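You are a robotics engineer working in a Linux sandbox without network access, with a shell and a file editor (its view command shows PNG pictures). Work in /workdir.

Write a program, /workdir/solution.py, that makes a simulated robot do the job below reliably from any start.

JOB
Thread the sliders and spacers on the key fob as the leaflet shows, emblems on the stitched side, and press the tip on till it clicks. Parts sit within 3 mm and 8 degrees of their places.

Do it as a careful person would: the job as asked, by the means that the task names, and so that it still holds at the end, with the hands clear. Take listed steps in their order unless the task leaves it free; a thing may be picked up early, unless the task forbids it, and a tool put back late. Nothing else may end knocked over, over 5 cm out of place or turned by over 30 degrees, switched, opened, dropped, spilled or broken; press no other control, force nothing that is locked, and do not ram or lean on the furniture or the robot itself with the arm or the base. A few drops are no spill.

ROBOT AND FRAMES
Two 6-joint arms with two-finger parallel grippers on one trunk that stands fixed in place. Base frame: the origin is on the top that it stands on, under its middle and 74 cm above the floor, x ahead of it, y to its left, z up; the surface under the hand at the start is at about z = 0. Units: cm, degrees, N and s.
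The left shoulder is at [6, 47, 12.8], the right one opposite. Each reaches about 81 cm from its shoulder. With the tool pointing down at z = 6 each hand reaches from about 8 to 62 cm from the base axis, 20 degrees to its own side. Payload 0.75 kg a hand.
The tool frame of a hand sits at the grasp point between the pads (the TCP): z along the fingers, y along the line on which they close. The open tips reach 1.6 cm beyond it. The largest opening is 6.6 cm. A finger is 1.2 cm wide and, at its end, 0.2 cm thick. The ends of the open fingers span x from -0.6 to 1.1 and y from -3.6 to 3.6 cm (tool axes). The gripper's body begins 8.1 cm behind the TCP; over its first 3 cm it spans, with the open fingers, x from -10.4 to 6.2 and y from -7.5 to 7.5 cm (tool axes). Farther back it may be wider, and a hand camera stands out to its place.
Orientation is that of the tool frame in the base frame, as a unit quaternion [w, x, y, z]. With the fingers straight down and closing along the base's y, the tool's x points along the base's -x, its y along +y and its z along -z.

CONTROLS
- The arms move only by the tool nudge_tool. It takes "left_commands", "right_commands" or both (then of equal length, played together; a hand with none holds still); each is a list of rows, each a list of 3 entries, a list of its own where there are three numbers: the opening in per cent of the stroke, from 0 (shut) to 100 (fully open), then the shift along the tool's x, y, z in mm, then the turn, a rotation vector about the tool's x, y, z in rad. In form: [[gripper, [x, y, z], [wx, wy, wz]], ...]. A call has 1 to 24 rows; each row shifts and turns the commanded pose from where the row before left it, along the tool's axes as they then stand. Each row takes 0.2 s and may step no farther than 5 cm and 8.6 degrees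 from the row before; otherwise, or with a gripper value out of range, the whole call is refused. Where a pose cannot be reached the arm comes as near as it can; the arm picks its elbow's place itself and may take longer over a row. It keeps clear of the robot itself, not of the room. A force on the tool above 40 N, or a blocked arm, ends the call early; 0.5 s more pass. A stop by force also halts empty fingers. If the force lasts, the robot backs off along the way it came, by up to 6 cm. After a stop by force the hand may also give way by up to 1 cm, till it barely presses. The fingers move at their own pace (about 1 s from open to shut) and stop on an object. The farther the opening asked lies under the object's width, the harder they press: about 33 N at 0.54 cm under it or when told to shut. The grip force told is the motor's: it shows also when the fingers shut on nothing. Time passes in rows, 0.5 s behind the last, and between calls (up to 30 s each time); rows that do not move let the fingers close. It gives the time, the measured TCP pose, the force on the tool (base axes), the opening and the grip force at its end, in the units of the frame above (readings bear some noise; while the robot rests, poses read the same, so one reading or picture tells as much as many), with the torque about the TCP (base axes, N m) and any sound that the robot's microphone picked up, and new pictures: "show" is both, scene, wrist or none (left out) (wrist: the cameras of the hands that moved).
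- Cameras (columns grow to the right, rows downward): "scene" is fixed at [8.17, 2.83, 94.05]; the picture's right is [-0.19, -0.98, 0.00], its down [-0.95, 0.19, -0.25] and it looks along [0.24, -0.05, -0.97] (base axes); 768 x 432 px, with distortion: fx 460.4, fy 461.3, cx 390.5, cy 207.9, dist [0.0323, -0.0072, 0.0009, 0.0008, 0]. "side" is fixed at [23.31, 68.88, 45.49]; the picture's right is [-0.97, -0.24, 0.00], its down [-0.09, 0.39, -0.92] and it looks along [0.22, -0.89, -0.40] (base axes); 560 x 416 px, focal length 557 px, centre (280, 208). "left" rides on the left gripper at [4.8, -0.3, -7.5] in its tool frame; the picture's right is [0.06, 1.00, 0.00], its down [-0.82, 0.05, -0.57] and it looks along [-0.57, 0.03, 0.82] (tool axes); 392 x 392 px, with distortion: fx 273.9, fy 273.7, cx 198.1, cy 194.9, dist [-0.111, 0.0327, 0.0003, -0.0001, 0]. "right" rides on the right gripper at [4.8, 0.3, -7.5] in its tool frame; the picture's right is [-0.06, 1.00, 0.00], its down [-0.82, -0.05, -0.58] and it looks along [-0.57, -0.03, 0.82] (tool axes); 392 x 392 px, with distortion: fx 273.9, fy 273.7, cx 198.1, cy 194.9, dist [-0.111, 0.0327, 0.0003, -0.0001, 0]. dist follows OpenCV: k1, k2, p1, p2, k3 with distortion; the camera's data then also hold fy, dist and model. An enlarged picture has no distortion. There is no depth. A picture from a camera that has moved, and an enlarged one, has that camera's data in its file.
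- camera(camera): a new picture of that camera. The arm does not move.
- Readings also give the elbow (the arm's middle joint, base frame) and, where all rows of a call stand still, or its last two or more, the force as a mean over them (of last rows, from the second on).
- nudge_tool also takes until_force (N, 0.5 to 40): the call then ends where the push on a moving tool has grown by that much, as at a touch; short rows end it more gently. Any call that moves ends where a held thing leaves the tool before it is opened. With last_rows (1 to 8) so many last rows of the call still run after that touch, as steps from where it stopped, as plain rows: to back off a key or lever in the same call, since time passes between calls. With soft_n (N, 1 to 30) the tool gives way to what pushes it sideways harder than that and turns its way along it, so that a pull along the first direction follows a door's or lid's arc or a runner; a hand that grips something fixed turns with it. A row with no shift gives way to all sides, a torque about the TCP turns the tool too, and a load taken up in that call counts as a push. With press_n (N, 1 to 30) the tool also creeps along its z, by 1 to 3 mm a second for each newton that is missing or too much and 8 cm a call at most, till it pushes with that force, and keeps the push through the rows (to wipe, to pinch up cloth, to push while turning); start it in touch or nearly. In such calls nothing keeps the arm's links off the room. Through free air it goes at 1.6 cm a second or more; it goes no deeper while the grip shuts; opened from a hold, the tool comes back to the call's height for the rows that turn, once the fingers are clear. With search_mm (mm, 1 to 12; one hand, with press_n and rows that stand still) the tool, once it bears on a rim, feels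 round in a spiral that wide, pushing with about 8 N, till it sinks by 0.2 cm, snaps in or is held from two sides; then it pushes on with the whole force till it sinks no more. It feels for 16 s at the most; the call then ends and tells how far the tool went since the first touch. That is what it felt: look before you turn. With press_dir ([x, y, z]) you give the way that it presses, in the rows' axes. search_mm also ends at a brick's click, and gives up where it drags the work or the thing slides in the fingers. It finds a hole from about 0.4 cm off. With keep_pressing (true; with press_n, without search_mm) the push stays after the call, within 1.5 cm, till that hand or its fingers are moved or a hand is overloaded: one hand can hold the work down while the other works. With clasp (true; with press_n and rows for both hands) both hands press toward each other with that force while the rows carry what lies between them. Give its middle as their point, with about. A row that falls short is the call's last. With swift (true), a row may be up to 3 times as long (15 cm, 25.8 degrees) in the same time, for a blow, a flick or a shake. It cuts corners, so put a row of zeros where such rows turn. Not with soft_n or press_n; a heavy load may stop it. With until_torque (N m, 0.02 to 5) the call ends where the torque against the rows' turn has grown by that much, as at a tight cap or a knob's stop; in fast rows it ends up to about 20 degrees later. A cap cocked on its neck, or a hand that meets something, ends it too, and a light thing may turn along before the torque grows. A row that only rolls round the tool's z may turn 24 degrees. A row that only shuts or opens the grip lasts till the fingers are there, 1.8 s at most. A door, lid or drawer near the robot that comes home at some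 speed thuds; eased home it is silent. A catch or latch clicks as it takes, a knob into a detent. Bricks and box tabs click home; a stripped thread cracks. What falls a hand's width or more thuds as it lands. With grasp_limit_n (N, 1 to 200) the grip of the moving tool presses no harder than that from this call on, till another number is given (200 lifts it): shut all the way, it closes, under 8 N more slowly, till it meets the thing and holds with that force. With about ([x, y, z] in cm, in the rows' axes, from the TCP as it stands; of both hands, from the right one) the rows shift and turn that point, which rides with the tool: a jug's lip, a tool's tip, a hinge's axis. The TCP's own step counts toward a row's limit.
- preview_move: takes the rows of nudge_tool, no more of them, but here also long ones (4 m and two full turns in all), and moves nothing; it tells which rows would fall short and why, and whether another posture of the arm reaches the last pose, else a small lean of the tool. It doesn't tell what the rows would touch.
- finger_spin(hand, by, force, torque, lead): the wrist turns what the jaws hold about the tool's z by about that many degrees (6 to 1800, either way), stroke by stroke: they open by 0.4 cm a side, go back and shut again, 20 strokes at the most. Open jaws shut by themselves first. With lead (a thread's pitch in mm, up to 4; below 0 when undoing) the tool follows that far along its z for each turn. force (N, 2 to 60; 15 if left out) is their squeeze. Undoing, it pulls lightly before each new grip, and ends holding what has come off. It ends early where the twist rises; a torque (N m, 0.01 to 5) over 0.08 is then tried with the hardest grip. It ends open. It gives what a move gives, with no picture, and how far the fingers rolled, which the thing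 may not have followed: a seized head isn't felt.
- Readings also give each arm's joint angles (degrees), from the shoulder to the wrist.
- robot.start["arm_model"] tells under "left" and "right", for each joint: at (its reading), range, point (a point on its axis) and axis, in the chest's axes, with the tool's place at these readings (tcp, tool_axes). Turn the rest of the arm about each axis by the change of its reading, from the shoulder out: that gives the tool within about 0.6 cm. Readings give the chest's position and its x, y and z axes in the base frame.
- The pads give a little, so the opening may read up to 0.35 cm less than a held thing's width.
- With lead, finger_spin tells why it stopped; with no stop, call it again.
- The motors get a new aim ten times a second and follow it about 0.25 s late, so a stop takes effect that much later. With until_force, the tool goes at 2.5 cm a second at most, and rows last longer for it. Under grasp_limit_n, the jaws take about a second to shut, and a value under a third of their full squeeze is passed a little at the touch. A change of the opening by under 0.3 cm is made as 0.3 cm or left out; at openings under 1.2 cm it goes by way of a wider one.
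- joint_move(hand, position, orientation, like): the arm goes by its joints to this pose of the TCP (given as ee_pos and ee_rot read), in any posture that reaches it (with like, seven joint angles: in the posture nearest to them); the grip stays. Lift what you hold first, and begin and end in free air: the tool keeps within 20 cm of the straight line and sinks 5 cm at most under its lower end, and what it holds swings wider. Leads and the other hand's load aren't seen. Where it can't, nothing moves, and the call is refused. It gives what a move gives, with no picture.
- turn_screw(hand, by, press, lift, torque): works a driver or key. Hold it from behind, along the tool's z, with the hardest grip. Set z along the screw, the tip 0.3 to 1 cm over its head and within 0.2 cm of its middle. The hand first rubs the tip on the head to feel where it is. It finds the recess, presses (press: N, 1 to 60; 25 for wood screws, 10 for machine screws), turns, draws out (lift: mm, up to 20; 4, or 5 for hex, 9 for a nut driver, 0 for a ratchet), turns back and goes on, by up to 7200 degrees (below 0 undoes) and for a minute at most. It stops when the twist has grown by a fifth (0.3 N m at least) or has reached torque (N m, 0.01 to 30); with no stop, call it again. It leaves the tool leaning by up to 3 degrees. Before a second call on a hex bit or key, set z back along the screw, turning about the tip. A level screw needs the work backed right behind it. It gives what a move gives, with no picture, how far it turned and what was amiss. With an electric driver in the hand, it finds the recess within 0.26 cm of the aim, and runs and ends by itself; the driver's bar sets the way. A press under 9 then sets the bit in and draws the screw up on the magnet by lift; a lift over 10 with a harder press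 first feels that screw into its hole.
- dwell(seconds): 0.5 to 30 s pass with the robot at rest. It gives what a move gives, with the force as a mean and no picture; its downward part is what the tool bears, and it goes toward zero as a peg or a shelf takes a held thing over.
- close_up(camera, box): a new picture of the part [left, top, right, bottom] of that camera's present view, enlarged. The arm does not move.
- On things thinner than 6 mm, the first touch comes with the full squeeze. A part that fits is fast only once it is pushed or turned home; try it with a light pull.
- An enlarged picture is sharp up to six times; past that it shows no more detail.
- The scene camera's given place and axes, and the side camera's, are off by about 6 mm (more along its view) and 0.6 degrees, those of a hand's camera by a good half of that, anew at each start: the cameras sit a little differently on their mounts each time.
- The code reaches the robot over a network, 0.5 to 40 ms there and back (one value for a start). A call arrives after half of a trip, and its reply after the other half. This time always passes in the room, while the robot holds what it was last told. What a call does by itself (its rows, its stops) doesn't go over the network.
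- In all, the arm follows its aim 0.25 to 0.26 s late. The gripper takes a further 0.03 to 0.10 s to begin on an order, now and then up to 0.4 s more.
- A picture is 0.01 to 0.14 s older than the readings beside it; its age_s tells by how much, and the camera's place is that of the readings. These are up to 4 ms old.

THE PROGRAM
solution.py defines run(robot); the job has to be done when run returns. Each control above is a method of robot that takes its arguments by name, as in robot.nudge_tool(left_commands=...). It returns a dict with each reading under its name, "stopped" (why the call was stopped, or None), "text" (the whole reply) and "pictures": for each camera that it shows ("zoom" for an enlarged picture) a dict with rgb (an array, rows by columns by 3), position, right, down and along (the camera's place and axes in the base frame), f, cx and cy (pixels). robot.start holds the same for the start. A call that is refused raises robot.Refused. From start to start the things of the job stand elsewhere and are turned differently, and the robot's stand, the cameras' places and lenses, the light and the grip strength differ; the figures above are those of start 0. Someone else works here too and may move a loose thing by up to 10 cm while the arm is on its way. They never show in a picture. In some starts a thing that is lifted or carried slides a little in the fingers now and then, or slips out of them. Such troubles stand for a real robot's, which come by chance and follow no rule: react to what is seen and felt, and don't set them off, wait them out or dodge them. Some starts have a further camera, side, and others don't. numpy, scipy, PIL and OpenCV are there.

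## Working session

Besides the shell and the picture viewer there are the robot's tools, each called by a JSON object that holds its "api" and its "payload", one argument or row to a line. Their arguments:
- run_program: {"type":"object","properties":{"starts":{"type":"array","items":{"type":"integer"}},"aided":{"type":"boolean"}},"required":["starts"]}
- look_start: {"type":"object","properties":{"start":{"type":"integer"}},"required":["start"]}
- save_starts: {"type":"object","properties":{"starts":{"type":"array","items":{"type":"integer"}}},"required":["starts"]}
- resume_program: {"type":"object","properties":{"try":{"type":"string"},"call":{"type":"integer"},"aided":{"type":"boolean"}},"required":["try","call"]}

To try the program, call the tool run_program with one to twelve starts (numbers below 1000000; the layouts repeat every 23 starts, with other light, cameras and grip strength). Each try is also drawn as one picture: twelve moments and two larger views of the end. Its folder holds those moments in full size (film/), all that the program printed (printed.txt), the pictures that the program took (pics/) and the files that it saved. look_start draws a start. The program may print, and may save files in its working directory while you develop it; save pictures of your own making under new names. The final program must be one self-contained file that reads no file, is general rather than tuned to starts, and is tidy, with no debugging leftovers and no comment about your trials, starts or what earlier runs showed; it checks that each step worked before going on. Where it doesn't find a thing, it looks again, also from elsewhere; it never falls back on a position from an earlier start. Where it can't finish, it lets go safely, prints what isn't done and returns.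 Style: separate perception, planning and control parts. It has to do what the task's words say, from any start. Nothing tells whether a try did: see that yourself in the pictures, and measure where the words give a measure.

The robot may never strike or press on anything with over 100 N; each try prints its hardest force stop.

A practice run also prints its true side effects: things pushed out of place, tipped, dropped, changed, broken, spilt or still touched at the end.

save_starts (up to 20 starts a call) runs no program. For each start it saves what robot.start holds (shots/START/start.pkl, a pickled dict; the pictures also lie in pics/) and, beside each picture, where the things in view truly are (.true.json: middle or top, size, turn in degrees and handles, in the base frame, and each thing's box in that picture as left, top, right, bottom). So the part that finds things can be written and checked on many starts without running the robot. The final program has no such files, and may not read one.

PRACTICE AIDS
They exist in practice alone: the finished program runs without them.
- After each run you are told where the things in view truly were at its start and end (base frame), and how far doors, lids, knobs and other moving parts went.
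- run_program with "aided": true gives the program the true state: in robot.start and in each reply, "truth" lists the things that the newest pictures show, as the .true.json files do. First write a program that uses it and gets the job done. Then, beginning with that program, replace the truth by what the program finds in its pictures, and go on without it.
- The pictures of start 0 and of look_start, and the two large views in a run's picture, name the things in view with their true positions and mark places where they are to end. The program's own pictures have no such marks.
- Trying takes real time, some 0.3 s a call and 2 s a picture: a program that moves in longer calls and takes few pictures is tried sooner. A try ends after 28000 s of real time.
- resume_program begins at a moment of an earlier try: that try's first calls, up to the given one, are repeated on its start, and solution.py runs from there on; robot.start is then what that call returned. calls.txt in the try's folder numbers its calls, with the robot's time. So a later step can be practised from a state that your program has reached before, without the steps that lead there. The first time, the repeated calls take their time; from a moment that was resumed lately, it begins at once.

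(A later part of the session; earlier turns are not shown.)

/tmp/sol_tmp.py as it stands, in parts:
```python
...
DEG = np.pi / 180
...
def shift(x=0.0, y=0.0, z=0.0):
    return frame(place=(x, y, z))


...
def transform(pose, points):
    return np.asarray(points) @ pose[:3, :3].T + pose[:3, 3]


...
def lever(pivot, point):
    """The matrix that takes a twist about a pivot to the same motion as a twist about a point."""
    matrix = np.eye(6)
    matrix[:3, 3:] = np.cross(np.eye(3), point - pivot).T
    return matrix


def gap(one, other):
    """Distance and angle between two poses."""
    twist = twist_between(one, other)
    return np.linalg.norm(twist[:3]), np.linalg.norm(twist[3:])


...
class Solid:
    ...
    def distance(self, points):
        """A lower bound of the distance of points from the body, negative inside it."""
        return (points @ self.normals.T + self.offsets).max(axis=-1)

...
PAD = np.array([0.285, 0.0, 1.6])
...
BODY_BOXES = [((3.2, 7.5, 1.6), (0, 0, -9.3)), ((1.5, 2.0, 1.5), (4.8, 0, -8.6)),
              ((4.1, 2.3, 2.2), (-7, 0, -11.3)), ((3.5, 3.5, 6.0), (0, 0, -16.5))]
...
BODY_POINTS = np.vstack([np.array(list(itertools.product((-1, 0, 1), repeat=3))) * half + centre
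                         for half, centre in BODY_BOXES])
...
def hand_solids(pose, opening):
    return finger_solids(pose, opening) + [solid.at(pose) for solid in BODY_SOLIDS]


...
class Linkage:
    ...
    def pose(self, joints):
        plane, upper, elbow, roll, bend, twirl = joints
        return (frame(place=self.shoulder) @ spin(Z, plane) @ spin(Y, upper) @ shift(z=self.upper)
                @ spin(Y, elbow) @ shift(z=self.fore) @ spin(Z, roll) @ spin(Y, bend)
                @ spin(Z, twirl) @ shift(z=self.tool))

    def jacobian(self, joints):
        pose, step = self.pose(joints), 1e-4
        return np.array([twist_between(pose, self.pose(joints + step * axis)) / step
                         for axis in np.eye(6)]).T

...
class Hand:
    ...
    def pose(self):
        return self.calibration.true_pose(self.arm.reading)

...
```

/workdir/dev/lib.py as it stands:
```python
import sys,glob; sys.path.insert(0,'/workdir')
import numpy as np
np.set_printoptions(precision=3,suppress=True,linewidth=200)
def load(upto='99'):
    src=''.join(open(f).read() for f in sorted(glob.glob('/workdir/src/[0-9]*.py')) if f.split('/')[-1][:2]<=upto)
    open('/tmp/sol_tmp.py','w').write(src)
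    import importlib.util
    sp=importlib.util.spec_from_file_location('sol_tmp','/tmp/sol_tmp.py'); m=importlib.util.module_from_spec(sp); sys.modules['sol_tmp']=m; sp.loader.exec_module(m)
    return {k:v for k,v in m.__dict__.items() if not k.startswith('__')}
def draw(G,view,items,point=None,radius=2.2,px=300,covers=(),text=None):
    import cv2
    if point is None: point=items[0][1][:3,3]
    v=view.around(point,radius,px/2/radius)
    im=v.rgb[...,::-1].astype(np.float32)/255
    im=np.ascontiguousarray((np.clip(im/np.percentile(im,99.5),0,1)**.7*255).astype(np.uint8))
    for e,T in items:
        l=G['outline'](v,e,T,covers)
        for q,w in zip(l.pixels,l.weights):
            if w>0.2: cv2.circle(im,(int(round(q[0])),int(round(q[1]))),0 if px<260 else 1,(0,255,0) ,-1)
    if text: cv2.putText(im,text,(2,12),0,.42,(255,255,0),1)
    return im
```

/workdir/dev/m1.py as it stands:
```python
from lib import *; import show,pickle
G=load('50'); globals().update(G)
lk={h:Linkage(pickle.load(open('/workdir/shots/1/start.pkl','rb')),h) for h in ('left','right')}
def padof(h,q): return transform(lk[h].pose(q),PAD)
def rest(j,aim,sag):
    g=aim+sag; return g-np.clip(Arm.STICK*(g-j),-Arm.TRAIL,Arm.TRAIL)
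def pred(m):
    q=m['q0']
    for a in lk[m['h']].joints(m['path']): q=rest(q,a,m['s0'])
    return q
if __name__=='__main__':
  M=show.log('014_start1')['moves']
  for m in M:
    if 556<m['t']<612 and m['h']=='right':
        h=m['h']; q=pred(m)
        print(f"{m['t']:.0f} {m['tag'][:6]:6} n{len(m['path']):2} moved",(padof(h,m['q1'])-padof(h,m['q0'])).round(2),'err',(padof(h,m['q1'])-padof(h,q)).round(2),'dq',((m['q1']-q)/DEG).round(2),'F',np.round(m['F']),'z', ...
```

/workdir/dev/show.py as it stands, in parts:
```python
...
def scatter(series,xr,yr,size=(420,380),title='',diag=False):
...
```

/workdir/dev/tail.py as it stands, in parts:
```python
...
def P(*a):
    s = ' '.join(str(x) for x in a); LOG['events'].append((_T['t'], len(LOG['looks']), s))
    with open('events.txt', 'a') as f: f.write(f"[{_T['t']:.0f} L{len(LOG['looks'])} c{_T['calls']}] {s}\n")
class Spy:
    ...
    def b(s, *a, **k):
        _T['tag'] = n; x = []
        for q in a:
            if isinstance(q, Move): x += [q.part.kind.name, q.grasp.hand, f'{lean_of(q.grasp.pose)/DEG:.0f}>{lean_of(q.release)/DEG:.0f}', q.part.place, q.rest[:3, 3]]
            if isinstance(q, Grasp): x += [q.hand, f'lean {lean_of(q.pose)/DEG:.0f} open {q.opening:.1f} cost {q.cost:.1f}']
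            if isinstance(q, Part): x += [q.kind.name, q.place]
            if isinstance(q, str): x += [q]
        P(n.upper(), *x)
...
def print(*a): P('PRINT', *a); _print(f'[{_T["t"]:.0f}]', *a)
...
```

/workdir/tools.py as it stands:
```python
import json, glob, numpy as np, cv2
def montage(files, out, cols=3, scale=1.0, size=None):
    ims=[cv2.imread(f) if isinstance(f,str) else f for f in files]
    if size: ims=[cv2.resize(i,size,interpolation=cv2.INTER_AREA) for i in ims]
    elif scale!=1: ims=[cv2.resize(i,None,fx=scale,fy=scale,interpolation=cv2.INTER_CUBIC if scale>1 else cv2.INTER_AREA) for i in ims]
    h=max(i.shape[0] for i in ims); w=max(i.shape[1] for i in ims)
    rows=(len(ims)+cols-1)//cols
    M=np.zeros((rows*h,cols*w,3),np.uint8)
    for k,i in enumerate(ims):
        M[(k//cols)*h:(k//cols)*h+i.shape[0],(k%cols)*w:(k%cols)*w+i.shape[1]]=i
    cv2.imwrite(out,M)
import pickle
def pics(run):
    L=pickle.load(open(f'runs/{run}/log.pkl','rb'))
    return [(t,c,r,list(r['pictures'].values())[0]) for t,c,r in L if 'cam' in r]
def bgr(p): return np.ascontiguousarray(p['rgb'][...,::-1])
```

```bash
cd /workdir/dev && cat > m2.py <<'E'
from m1 import *
for h in ('right','left'):
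  for run in ('014_start1','014_start8'):
    M=[m for m in show.log(run)['moves'] if m['h']==h]
    A=[];b=[]
    for m0,m in zip(M,M[1:]):
        if m['tag'] not in (('thread',) if h=='right' else ('take','release','approach')) or gap(lk[h].pose(m['a1']),lk[h].pose(m0['a1']))[1]>1e-4: continue
        J=lk[h].jacobian(m['q1']); Ji=np.linalg.inv(J).T[:3]
        d=(m['a1']-m['q1'])-(m0['a1']-m0['q1'])
        A.append(Ji*d); b.append(np.array(m['F'])-m0['F'])
    A=np.vstack(A);b=np.concatenate(b)
    r=least_squares(lambda k:A@k*100-b,np.zeros(6),loss='soft_l1'); print(h,run,len(b)//3,'K Nm/rad',r.x.round(1),'rms',np.std(b).round(1),np.median(abs(r.fun)).round(2))
q=M[-30]['q1']
m=[m for m in show.log('014_start1')['moves'] if m['tag']=='thread'][40]; print(m['q1']/DEG)
E
python3 m2.py; cd ..; grep -n "silver" runs/014_start1/events.txt | cut -c1-100 | tail -8;  awk '/TAKE.*silver/{f=1} f' runs/014_start1/events.txt | grep -E "SLIDE|part in|TOUCH|TEXT" | cut -c1-130 | head -24
```

```text
right 014_start1 169 K Nm/rad [ -66.1 -204.  -147.4   36.   -73.4  -16.1] rms 8.9 1.7
right 014_start8 150 K Nm/rad [ -57.7 -207.  -144.3   39.1  -88.3  -17.2] rms 9.1 1.31
left 014_start1 32 K Nm/rad [ -40.7   26.4 -169.2 -103.9  232.8   69.7] rms 5.6 2.06
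left 014_start8 35 K Nm/rad [ -22.7 -133.5 -111.    28.2   60.    11. ] rms 5.4 1.67
[ 51.292  25.698 103.532 -16.63   24.72   32.509]
897:[894 L168 c722]    sight silver tip merit 10.0 share 0.76 [-0.12 -0.34  0.11] [ 0.4  0.1 -0.2] r
899:[894 L168 c722] TAKE right lean 28 open 3.7 cost 0.1 silver tip [ 28.36 -13.76   1.95]
1004:[981 L188 c779] PRINT Looking again, as the silver tip does not go on the strap.
1011:[1003 L188 c804]    silver tip [ 28.28 -13.47   1.95] up [-0. -0.  1.] ev 0.0
1020:[1029 L190 c815] APPROACH right lean 28 open 3.7 cost 0.1 silver tip [ 28.28 -13.47   1.95]
1021:[1034 L191 c818]    sight silver tip merit 10.0 share 0.75 [-0.11 -0.24  0.07] [ 0.4  0.3 -0.1]
1023:[1034 L191 c818] TAKE right lean 28 open 3.7 cost 0.1 silver tip [ 28.25 -13.54   1.95]
1128:[1118 L211 c873] PRINT Looking again, as the silver tip does not go on the strap.
[904 L169 c731]   part in fob frame [-2.59  0.24  1.28] [0.4 0.7 1. ] fob z 2.09 tilt [0.4 0.1] F [0.8, 1.4, 5.2]
[907 L170 c733]   part in fob frame [-2.48  0.21  0.46] [ 0.1 -0.6 -0.1] fob z 2.08 tilt [0.4 0.1] F [2.0, 1.1, 4.5]
[910 L170 c734]   TOUCH 2.23 part [-2.37 -0.01  0.01] F [0. 0. 8.] left [  6.29 -33.29   3.08] Fl [ 2. -0.  3.]
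[910 L171 c735]   part in fob frame [-2.34  0.08  0.05] [ 0.  -0.9 -0.1] fob z 2.08 tilt [0.4 0. ] F [-0.5, 0.2, 7.8]
[913 L171 c736]   SLIDE short 0.26 dz 0.02 part [-1.93 -0.25  0.04] F [-14.  11.   6.] left [  6.37 -33.33   3.06] Fl [2. 0. 4.]
[913 L172 c737]   part in fob frame [-1.91  0.    0.04] [ 0.3 -0.  -1.5] fob z 2.08 tilt [0.4 0. ] F [-9.9, -15.0, 5.9]
[918 L172 c738]   SLIDE short 1.1 dz -0.01 part [-1.42 -0.7   0.  ] F [-21.  13.   9.] left [  6.37 -33.85   3.07] Fl [ 5. -2.  5.
[918 L173 c739]   part in fob frame [-1.5   0.03  0.03] [ 0.2  0.2 -2.7] fob z 2.08 tilt [0.4 0. ] F [-11.3, -21.5, 9.1]
[922 L173 c740]   SLIDE short 0.59 dz -0.2 part [-1.97  0.62  0.02] F [11. -8. -6.] left [  5.5  -33.37   3.11] Fl [ 1. -1.  3.]
[922 L174 c742]   part in fob frame [-2.15  0.01  0.15] [0.1 0.2 2.3] fob z 2.13 tilt [0.2 0.1] F [0.1, 3.1, -9.7]
[927 L175 c746]   part in fob frame [-2.53  0.2   0.26] [-0.2 -0.6 -1.4] fob z 2.2 tilt [-0.1  0.1] F [-1.9, -2.6, -5.3]
[930 L175 c747]   TOUCH 2.51 part [-2.49 -0.29  0.07] F [-5.  6.  2.] left [  6.24 -33.08   3.2 ] Fl [1. 0. 3.]
[930 L176 c748]   part in fob frame [-2.42 -0.2   0.08] [-0.9 -1.2 -1. ] fob z 2.21 tilt [-0.2  0.1] F [-5.4, -5.7, 2.1]
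[933 L176 c749]   SLIDE short 0.85 dz -0.26 part [-2.29 -0.77 -0.22] F [-13.  10.   2.] left [  6.42 -33.26   3.17] Fl [2. 1. 4.]
[933 L177 c750]   part in fob frame [-2.23 -0.35 -0.06] [-1.  -0.2 -2.3] fob z 2.13 tilt [0.2 0.1] F [-8.8, -13.4, 1.9]
[938 L177 c751]   SLIDE short 1.76 dz -0.27 part [-1.88 -1.18 -0.08] F [-22.  11.   5.] left [  6.46 -33.84   3.15] Fl [ 6. -0.  6
[938 L178 c752]   part in fob frame [-2.04 -0.44 -0.04] [-1.1  0.4 -3.6] fob z 2.12 tilt [0.3 0.1] F [-9.8, -22.5, 5.2]
[941 L178 c753]   SLIDE short 0.62 dz 0.2 part [-2.06 -0.41  0.6 ] F [ 8. -9. -4.] left [  5.88 -33.81   3.12] Fl [ 3. -2.  5.]
[942 L179 c755]   part in fob frame [-2.46 -0.42  0.9 ] [0.3 0.5 0.9] fob z 2.05 tilt [0.6 0. ] F [9.2, 9.7, -4.7]
[944 L180 c757]   part in fob frame [-2.56 -0.02  0.51] [-0.   0.3  0.5] fob z 2.03 tilt [0.7 0. ] F [9.6, 8.6, -3.7]
[948 L180 c758]   TOUCH 2.25 part [-2.52 -0.12  0.1 ] F [ 1. -2. 10.] left [  6.5  -33.28   3.05] Fl [ 1. -1.  4.]
[948 L181 c759]   part in fob frame [-2.47 -0.05  0.11] [-0.7 -1.   0.5] fob z 2.02 tilt [0.7 0. ] F [1.5, 0.5, 10.3]
[951 L181 c760]   SLIDE short 0.34 dz 0.01 part [-1.96 -0.2   0.11] F [-11.  10.   3.] left [  6.56 -33.27   3.04] Fl [ 2. -1.  5.
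[951 L182 c761]   part in fob frame [-1.88 -0.01  0.07] [-0.7 -0.5 -0.7] fob z 2.04 tilt [0.6 0.1] F [-9.8, -11.3, 2.8]
```

```bash
cd /workdir && python3 dev/show.py 014_start1 167,168,170,171,172,173 430
```

```text
(no output)
```

View /workdir/v/a.png

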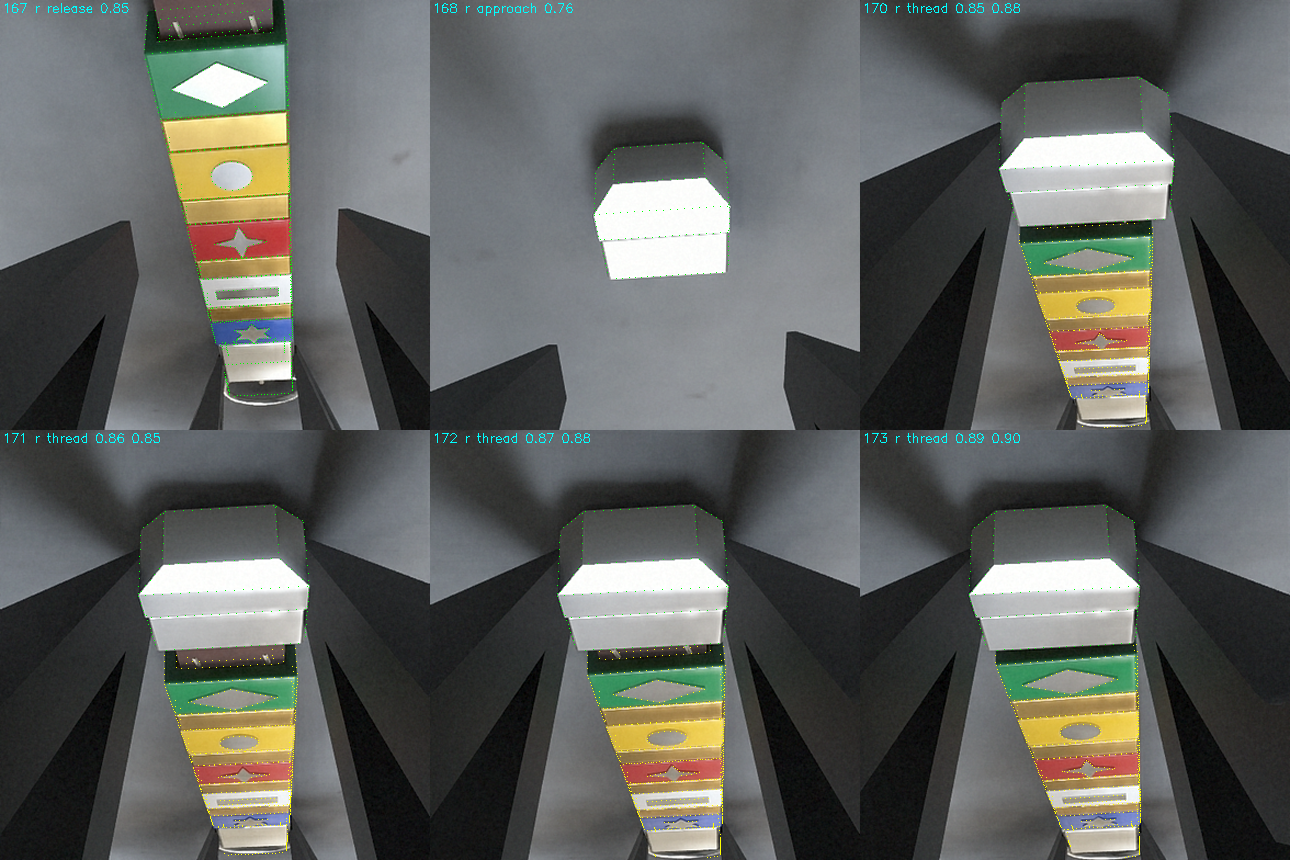

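```bash
cd /workdir && grep -E " L(16[4-7]|17[0-3]) " runs/014_start1/events.txt | grep -E "track|learn|SLIDE" | cut -c1-190; python3 - <<'E'
import sys; sys.path.insert(0,'dev'); import show,numpy as np
L=show.log('014_start1')['looks']
print([(n,round(p[0,3],2)) for n,p in L[170]['bench']['threaded']])
for t in L[170]['truth']:
    if 'board' not in t['name'] and 'duster' not in t['name']: print(t['name'],t['centre'],t['yaw'],end='; ')
E
```

```text
[876 L164 c711]    track 0.9 len 12.7 [ 0.02  0.01 -0.03] [-0.5  0.2 -0.2]
[876 L164 c711]    track 0.82 len 52.6 [-0.03 -0.03  0.04] [-0.3  1.3 -0. ]
[876 L164 c711]    learn r moved hand [ 0.    0.01 -0.01] [ 0.1 -0.3 -0. ] thing [-0.02 -0.    0.02] [-0.1  0.2 -0.1] err [-0.83  0.54 -0.4 ] [-1.4 -2.6  4.1]
[880 L164 c712]   SLIDE short 0.02 dz 0.03 part [-0.02 -0.1  -0.11] F [-9.  9.  2.] left [  6.4  -33.02   3.3 ] Fl [1. 0. 3.]
[880 L165 c713]    track 0.8 len 12.6 [ 0.12 -0.01 -0.23] [-0.2 -1.  -0.4]
[880 L165 c713]    track 0.86 len 44.3 [-0.04  0.17 -0.12] [ 0.8 -0.9 -0.2]
[880 L165 c713]    learn r moved hand [ 0.01 -0.03  0.02] [-0.3  0.2  0. ] thing [-0.03  0.03 -0.05] [ 0.2 -0.1 -0.1] err [-0.82  0.5  -0.38] [-1.6 -2.4  4.1]
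[884 L165 c714]   SLIDE short 1.24 dz 0.04 part [ 0.68 -0.97  0.12] F [-23.  12.   9.] left [  6.95 -33.69   3.19] Fl [ 5. -1.  6.]
[884 L166 c715]    track 0.84 len 12.6 [ 0.01  0.02 -0.  ] [-1.8  0.7 -0.9]
[884 L166 c715]    track 0.89 len 45.3 [ 0.87  0.31 -0.05] [-0.  -0.4  1. ]
[884 L166 c715]    learn r moved hand [-0.3  -0.1   0.01] [0.1 0.2 0.3] thing [0.58 0.1  0.02] [-0.1 -0.   1.3] err [-1.1   0.42 -0.38] [-1.6 -2.2  4.4]
[889 L167 c718]    track 0.85 len 78.8 [-0.34 -0.19 -0.11] [ 0.7 -0.6 -0.4]
[889 L167 c718]    learn r moved hand [0.12 0.12 0.02] [-0.2  0.  -0.1] thing [-0.23 -0.1  -0.07] [ 0.3 -0.1 -0.6] err [-0.91  0.58 -0.38] [-1.8 -2.2  4.2]
[907 L170 c733]    track 0.85 len 16.0 [-0. -0. -0.] [ 0.3 -0.5  0.2]
[907 L170 c733]    track 0.88 len 52.8 [-0.01 -0.01 -0.  ] [ 0.1 -0.1 -0. ]
[907 L170 c733]    learn r moved hand [0. 0. 0.] [-0.  0.  0.] thing [-0.01 -0.   -0.  ] [ 0. -0. -0.] err [-0.87  0.73 -0.39] [-1.5 -1.9  4.3]
[910 L171 c735]    track 0.86 len 16.0 [-0.   -0.    0.01] [-0.   0.  -0.1]
[910 L171 c735]    track 0.85 len 54.3 [-0.03  0.   -0.01] [-0.  -0.2 -0.1]
[910 L171 c735]    learn r moved hand [ 0.01 -0.    0.01] [0.  0.1 0. ] thing [-0.02 -0.   -0.  ] [-0.  -0.  -0.1] err [-0.87  0.72 -0.38] [-1.5 -1.9  4.3]
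[913 L171 c736]   SLIDE short 0.26 dz 0.02 part [-1.93 -0.25  0.04] F [-14.  11.   6.] left [  6.37 -33.33   3.06] Fl [2. 0. 4.]
[913 L172 c737]    track 0.87 len 16.0 [-0.  0.  0.] [-0.1 -0.  -0. ]
[913 L172 c737]    track 0.88 len 53.0 [ 0.11 -0.03  0.  ] [0.  0.  0.7]
[913 L172 c737]    learn r moved hand [-0.01  0.01 -0.  ] [-0.  -0.  -0.2] thing [ 0.1  -0.01 -0.  ] [0.  0.  0.5] err [-0.87  0.73 -0.38] [-1.5 -1.9  4.1]
[918 L172 c738]   SLIDE short 1.1 dz -0.01 part [-1.42 -0.7   0.  ] F [-21.  13.   9.] left [  6.37 -33.85   3.07] Fl [ 5. -2.  5.]
[918 L173 c739]    track 0.89 len 16.0 [-0.  0. -0.] [ 0.1 -0.1  0. ]
[918 L173 c739]    track 0.9 len 51.5 [ 0.56  0.14 -0.02] [ 0.1 -0.   0.7]
[918 L173 c739]    learn r moved hand [-0.16 -0.04 -0.  ] [-0.   0.   0.2] thing [0.4  0.06 0.  ] [-0.   0.   0.9] err [-1.02  0.69 -0.38] [-1.6 -1.8  4.3]
[922 L173 c740]   SLIDE short 0.59 dz -0.2 part [-1.97  0.62  0.02] F [11. -8. -6.] left [  5.5  -33.37   3.11] Fl [ 1. -1.  3.]
[('blue slider', np.float64(9.46)), ('brass spacer', np.float64(8.36)), ('white slider', np.float64(7.26)), ('brass spacer', np.float64(6.16)), ('red slider', np.float64(5.06)), ('brass spacer', np.float64(3.96)), ('yellow slider', np.float64(2.86)), ('brass spacer', np.float64(1.76)), ('green slider', np.float64(0.66))]
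slider key fob [34.1, 4.1, 2.0] -169.0; blue slider [34.0, 5.9, 2.0] 94.0; brass spacer [34.0, 4.8, 2.0] 94.0; white slider [34.1, 3.7, 2.0] -86.0; brass spacer [34.5, -1.8, 2.0] -86.0; red slider [34.3, 1.5, 2.0] -86.0; brass spacer [34.2, 2.6, 2.0] 94.0; yellow slider [34.4, -0.7, 2.0] 94.0; brass spacer [34.3, 0.4, 2.0] -86.0; green slider [34.5, -2.9, 2.0] -86.0; silver strap tip [34.7, -5.8, 2.0] 86.0; key fob leaflet [65.8, -2.3, 13.3] -93.0; 
```

```bash
cd /workdir && cat dev/e7.py; ls runs/012_start1 runs/011_start1; cat dev/arm6.py
```

```text
import pickle
def run(robot):
    A = {h: Arm(robot, h) for h in (LEFT, RIGHT)}; log = []
    def call(tag, aims, still=0):
        rows = {h: [r for a in aims[h] for r in A[h].rows(a)] for h in aims}
        n = max(map(len, rows.values())) + still
        for h in rows: rows[h] += [[100, [0, 0, 0], [0, 0, 0]]] * (n - len(rows[h]))
        r = robot.nudge_tool(**{h + '_commands': rows[h] for h in rows})
        for h in A: A[h].note(r)
        log.append((tag, r['time'], {h: (A[h].linkage.joints(A[h].aim), A[h].joints, np.array(r[h + '_joint angles'])[[0, 1, 3, 4, 5, 6]], A[h].reading, r[h + '_force'], r[h + '_moment']) for h in A}))
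    T = {RIGHT: pad_pose(-X, 28 * DEG, np.array([32, -12, 8.])), LEFT: pad_pose(X, 28 * DEG, np.array([32, 14, 8.]))}
    call('go', {h: [T[h]] for h in A}); call('zero', {h: [A[h].aim] for h in A})
    rng = np.random.default_rng(int(robot.start['pictures']['scene']['position'][0]*100) % 1000)
    home = {h: A[h].aim for h in A}; last = {h: X for h in A}
    for i in range(130):
        aims = {}
        for h in A:
            d = unit(rng.normal(size=3) + (2.0 * last[h] if i % 4 else 0) + 0.5 * (home[h] - A[h].aim)[:3, 3]); last[h] = d
            aims[h] = [shift(*d * np.exp(rng.uniform(np.log(.1), np.log(1.2)))) @ A[h].aim]
        call('rnd', aims, int(i % 3 == 0))
    pickle.dump(log, open('log.pkl', 'wb'))
runs/011_start1:
calls.txt
film
film.png
log.pkl
pics
printed.txt
solution.py

runs/012_start1:
calls.txt
film
film.png
log.pkl
pics
printed.txt
solution.py
from show import *
from lib import load
G=load('30'); globals().update(G)
np.set_printoptions(precision=3,suppress=True,linewidth=200)
st=pickle.load(open('shots/0/start.pkl','rb')); Lk={h:Linkage(st,h) for h in (LEFT,RIGHT)}
D=180/np.pi; S=[]
for run in ('012_start1','012_start7'):
  L=log(run)
  for h in ('right','left'):
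    A=np.array([l[2][h][0] for l in L[1:]])*D; Q=np.array([l[2][h][1] for l in L[1:]])*D
    T=Lk[h].pose(Q[0]/D); J=(lever(T[:3,3],transform(T,PAD))@Lk[h].jacobian(Q.mean(0)/D))[:3]/D
    S.append((A,Q,J,np.array([Lk[h].pose(a/D)[:3,3] for a in A])))
def f(e,w,k,s): 
    return k*e+(1-k)*(s*np.logaddexp(0,(e-w/2)/s)-s*np.logaddexp(0,(-e-w/2)/s))
def res(x,raw=False):
    out=[]
    for i,(A,Q,J,P) in enumerate(S):
        e=A[1:]+x[13+6*i:19+6*i]-Q[:-1]; r=np.diff(Q,axis=0)-f(e,x[:6],x[6:12],x[12]); out.append(r)
    return out if raw else np.concatenate(out).ravel()
r=least_squares(res,np.r_[.4,1.4,.9,.3,.5,.4,np.full(6,.1),.1,np.zeros(24)]); print(r.x[:6],r.x[6:12],r.x[12]); print(r.x[13:].reshape(4,6))
for (A,Q,J,P),e in zip(S,res(r.x,True)):
    p=e@J.T; mv=np.linalg.norm(np.diff(Q,axis=0)@J.T,axis=1)
    print('joint',e.std(0),'pad',p.std(0),'small',p[mv<.25].std(0),'autocorr',[round(np.corrcoef(p[1:,k],p[:-1,k])[0,1],2) for k in range(3)])
    for k in range(3):
        best=max((abs(np.mean((p[:,k]-p[:,k].mean())*np.exp(2j*np.pi*P[1:,k]/qq)))/p[:,k].std(),qq) for qq in (.05,.1,.2,.25,.5)); print('  axis',k,np.round(best,2),end='')
    print()
print(np.corrcoef(res(r.x,True)[0].T).round(1))
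```

```bash
cd /workdir/dev && cat > m3.py <<'E'
from m1 import *
for run in ('012_start1','012_start7'):
  L=show.log(run)
  for h in ('right','left'):
    A=np.array([l[2][h][0] for l in L[1:]]); Q=np.array([l[2][h][1] for l in L[1:]])
    W=np.array([np.r_[l[2][h][4],100*np.array(l[2][h][5])] for l in L[1:]])
    T=np.array([lk[h].jacobian(q).T@w for q,w in zip(Q,W)])/100
    print(run,h,'K',np.array([np.polyfit(A[:,i]-Q[:,i],-T[:,i],1)[0] for i in range(6)]).round(0),'corr',np.array([np.corrcoef(A[:,i]-Q[:,i],-T[:,i])[0,1] for i in range(6)]).round(2), 'tau sd',T.std(0).round(2))
K=np.array([80,200,150,30,30,15])
E
python3 m3.py
```

```text
012_start1 right K [ 67.  44. 294.  -8.  40.  -7.] corr [ 0.37  0.5   0.84 -0.1   0.13 -0.45] tau sd [0.61 0.85 2.26 0.22 1.32 0.06]
012_start1 left K [ 72.  62. 303.  -4. -82.  -6.] corr [ 0.33  0.56  0.91 -0.05 -0.21 -0.41] tau sd [0.61 1.06 2.27 0.24 1.26 0.06]
012_start7 right K [ 51.  58. 308. -23. -81.  -6.] corr [ 0.29  0.48  0.92 -0.41 -0.26 -0.45] tau sd [0.5  1.07 2.31 0.23 1.22 0.07]
012_start7 left K [ 31.  54. 325. -14.  56.  -5.] corr [ 0.15  0.44  0.92 -0.16  0.18 -0.3 ] tau sd [0.57 1.07 2.33 0.26 1.28 0.06]
```

```bash
cd /workdir/dev && cat > m3.py <<'E'
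from m1 import *
# per-joint: torque implied by the force alone, against aim minus joint
for run in ('014_start1','014_start8','014_start3'):
    M=[m for m in show.log(run)['moves'] if m['h']=='right' and m['tag']=='thread']
    D=[];T=[]
    for m0,m in zip(M,M[1:]):
        if gap(lk['right'].pose(m['a1']),lk['right'].pose(m0['a1']))[1]>1e-4: continue
        J=lk['right'].jacobian(m['q1']); P=lk['right'].pose(m['q1'])
        Jp=(lever(P[:3,3],transform(P,PAD))@J)[:3]
        D.append((m['a1']-m['q1'])-(m0['a1']-m0['q1'])); T.append(Jp.T@(np.array(m['F'])-m0['F'])/100)
    D=np.array(D);T=np.array(T)
    print(run,'K',np.array([-np.polyfit(D[:,i],T[:,i],1)[0] for i in range(6)]).round(0),'corr',np.array([-np.corrcoef(D[:,i],T[:,i])[0,1] for i in range(6)]).round(2),'sd deg',(D.std(0)/DEG).round(2))
ims=[show.scatter([(np.c_[D[:,i]/DEG,-T[:,i]],(200,0,0))],(-2.5,2.5),(-8,8),(400,300),f'J{i}') for i in range(6)]
from tools import montage; montage(ims,'/workdir/v/a.png',3)
print(Jp.round(1))
E
python3 m3.py
```

```text
014_start1 K [ 34. 101. 361.  23.  92.  -1.] corr [ 0.52  0.59  0.95  0.2   0.25 -0.48] sd deg [0.76 0.84 0.62 0.34 0.36 0.44]
014_start8 K [ 24. 127. 351.  30.  97.  -1.] corr [ 0.32  0.63  0.96  0.33  0.26 -0.47] sd deg [0.61 0.83 0.66 0.37 0.37 0.4 ]
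014_start3 K [ 26. 100. 367.  58. 119.  -2.] corr [ 0.41  0.58  0.93  0.45  0.29 -0.58] sd deg [0.72 0.93 0.67 0.29 0.41 0.49]
[[-44.3  -6.5 -21.6  -7.2 -18.9  -0.2]
 [ 22.6  -8.  -26.6  12.8 -10.4  -0.1]
 [  0.  -48.6 -29.6   8.8   0.1  -0. ]]
```

```bash
cd /workdir/dev && cat > m4.py <<'E'
from m1 import *
L=show.log('014_start7'); M=L['moves']
l=[m for m in M if m['h']=='left' and m['t']<345][-1]; 
R=[m for m in M if m['h']=='right' and 344<m['t']<352]
pl=lk['left'].pose(l['q1']); 
print(pl.round(2)); print([round(m['t']) for m in R])
def dense(boxes): return np.vstack([np.array(list(itertools.product(*[np.linspace(-h,h,int(h*1.3)+2) for h in half])))+c for half,c in boxes])
for m in R:
    pr=lk['right'].pose(m['q1']); print(pr.round(2))
    for dz in (0,-1,-2):
      for name,pts in (('sparse',BODY_POINTS),('dense',dense(BODY_BOXES))):
        print(dz,name,[round(s.distance(transform(shift(z=dz)@pr,pts)).min(),1) for s in hand_solids(pl,2.2)])
E
python3 m4.py; ls ../runs/014_start7/film | tr '\n' ' '; python3 -c "
import cv2,glob
f=sorted(glob.glob('/workdir/runs/014_start7/film/*'))
im=[cv2.imread(x) for x in f if '_08' in x or '/08' in x or '/09' in x or '_09' in x]; print([i.shape for i in im])"
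```

```text
[[-0.01  1.   -0.06 34.44]
 [ 0.7  -0.04 -0.71 11.35]
 [-0.72 -0.05 -0.7   4.35]
 [ 0.    0.    0.    1.  ]]
[348, 350]
[[-0.62 -0.63  0.46 42.5 ]
 [-0.54  0.78  0.32  7.7 ]
 [-0.56 -0.05 -0.82 13.03]
 [ 0.    0.    0.    1.  ]]
0 sparse [np.float64(6.3), np.float64(6.3), np.float64(7.4), np.float64(13.9), np.float64(-0.4), np.float64(7.1)]
0 dense [np.float64(6.2), np.float64(6.2), np.float64(7.4), np.float64(13.9), np.float64(-0.4), np.float64(7.1)]
-1 sparse [np.float64(5.9), np.float64(5.9), np.float64(6.7), np.float64(13.2), np.float64(-1.0), np.float64(6.4)]
-1 dense [np.float64(5.7), np.float64(5.7), np.float64(6.7), np.float64(13.2), np.float64(-1.1), np.float64(6.4)]
-2 sparse [np.float64(5.4), np.float64(5.4), np.float64(6.0), np.float64(12.5), np.float64(-1.3), np.float64(5.7)]
-2 dense [np.float64(5.3), np.float64(5.3), np.float64(6.0), np.float64(12.5), np.float64(-1.3), np.float64(5.7)]
[[-0.64 -0.58  0.5  43.84]
 [-0.41  0.81  0.41  8.08]
 [-0.64  0.06 -0.76 12.4 ]
 [ 0.    0.    0.    1.  ]]
0 sparse [np.float64(6.2), np.float64(6.2), np.float64(6.8), np.float64(13.3), np.float64(-0.6), np.float64(6.5)]
0 dense [np.float64(6.2), np.float64(6.2), np.float64(6.8), np.float64(13.3), np.float64(-0.4), np.float64(6.5)]
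-1 sparse [np.float64(5.8), np.float64(5.8), np.float64(6.1), np.float64(12.6), np.float64(-0.0), np.float64(5.8)]
-1 dense [np.float64(5.7), np.float64(5.7), np.float64(6.1), np.float64(12.6), np.float64(-0.6), np.float64(5.8)]
-2 sparse [np.float64(5.3), np.float64(5.3), np.float64(5.3), np.float64(11.8), np.float64(-0.1), np.float64(5.0)]
-2 dense [np.float64(5.3), np.float64(5.3), np.float64(5.3), np.float64(11.8), np.float64(-0.8), np.float64(5.0)]
00_0s.png 01_34s.png 02_56s.png 03_73s.png 04_92s.png 05_117s.png 06_141s.png 07_182s.png 08_216s.png 09_267s.png 10_333s.png 11_373s.png [(400, 640, 3), (400, 640, 3)]
```

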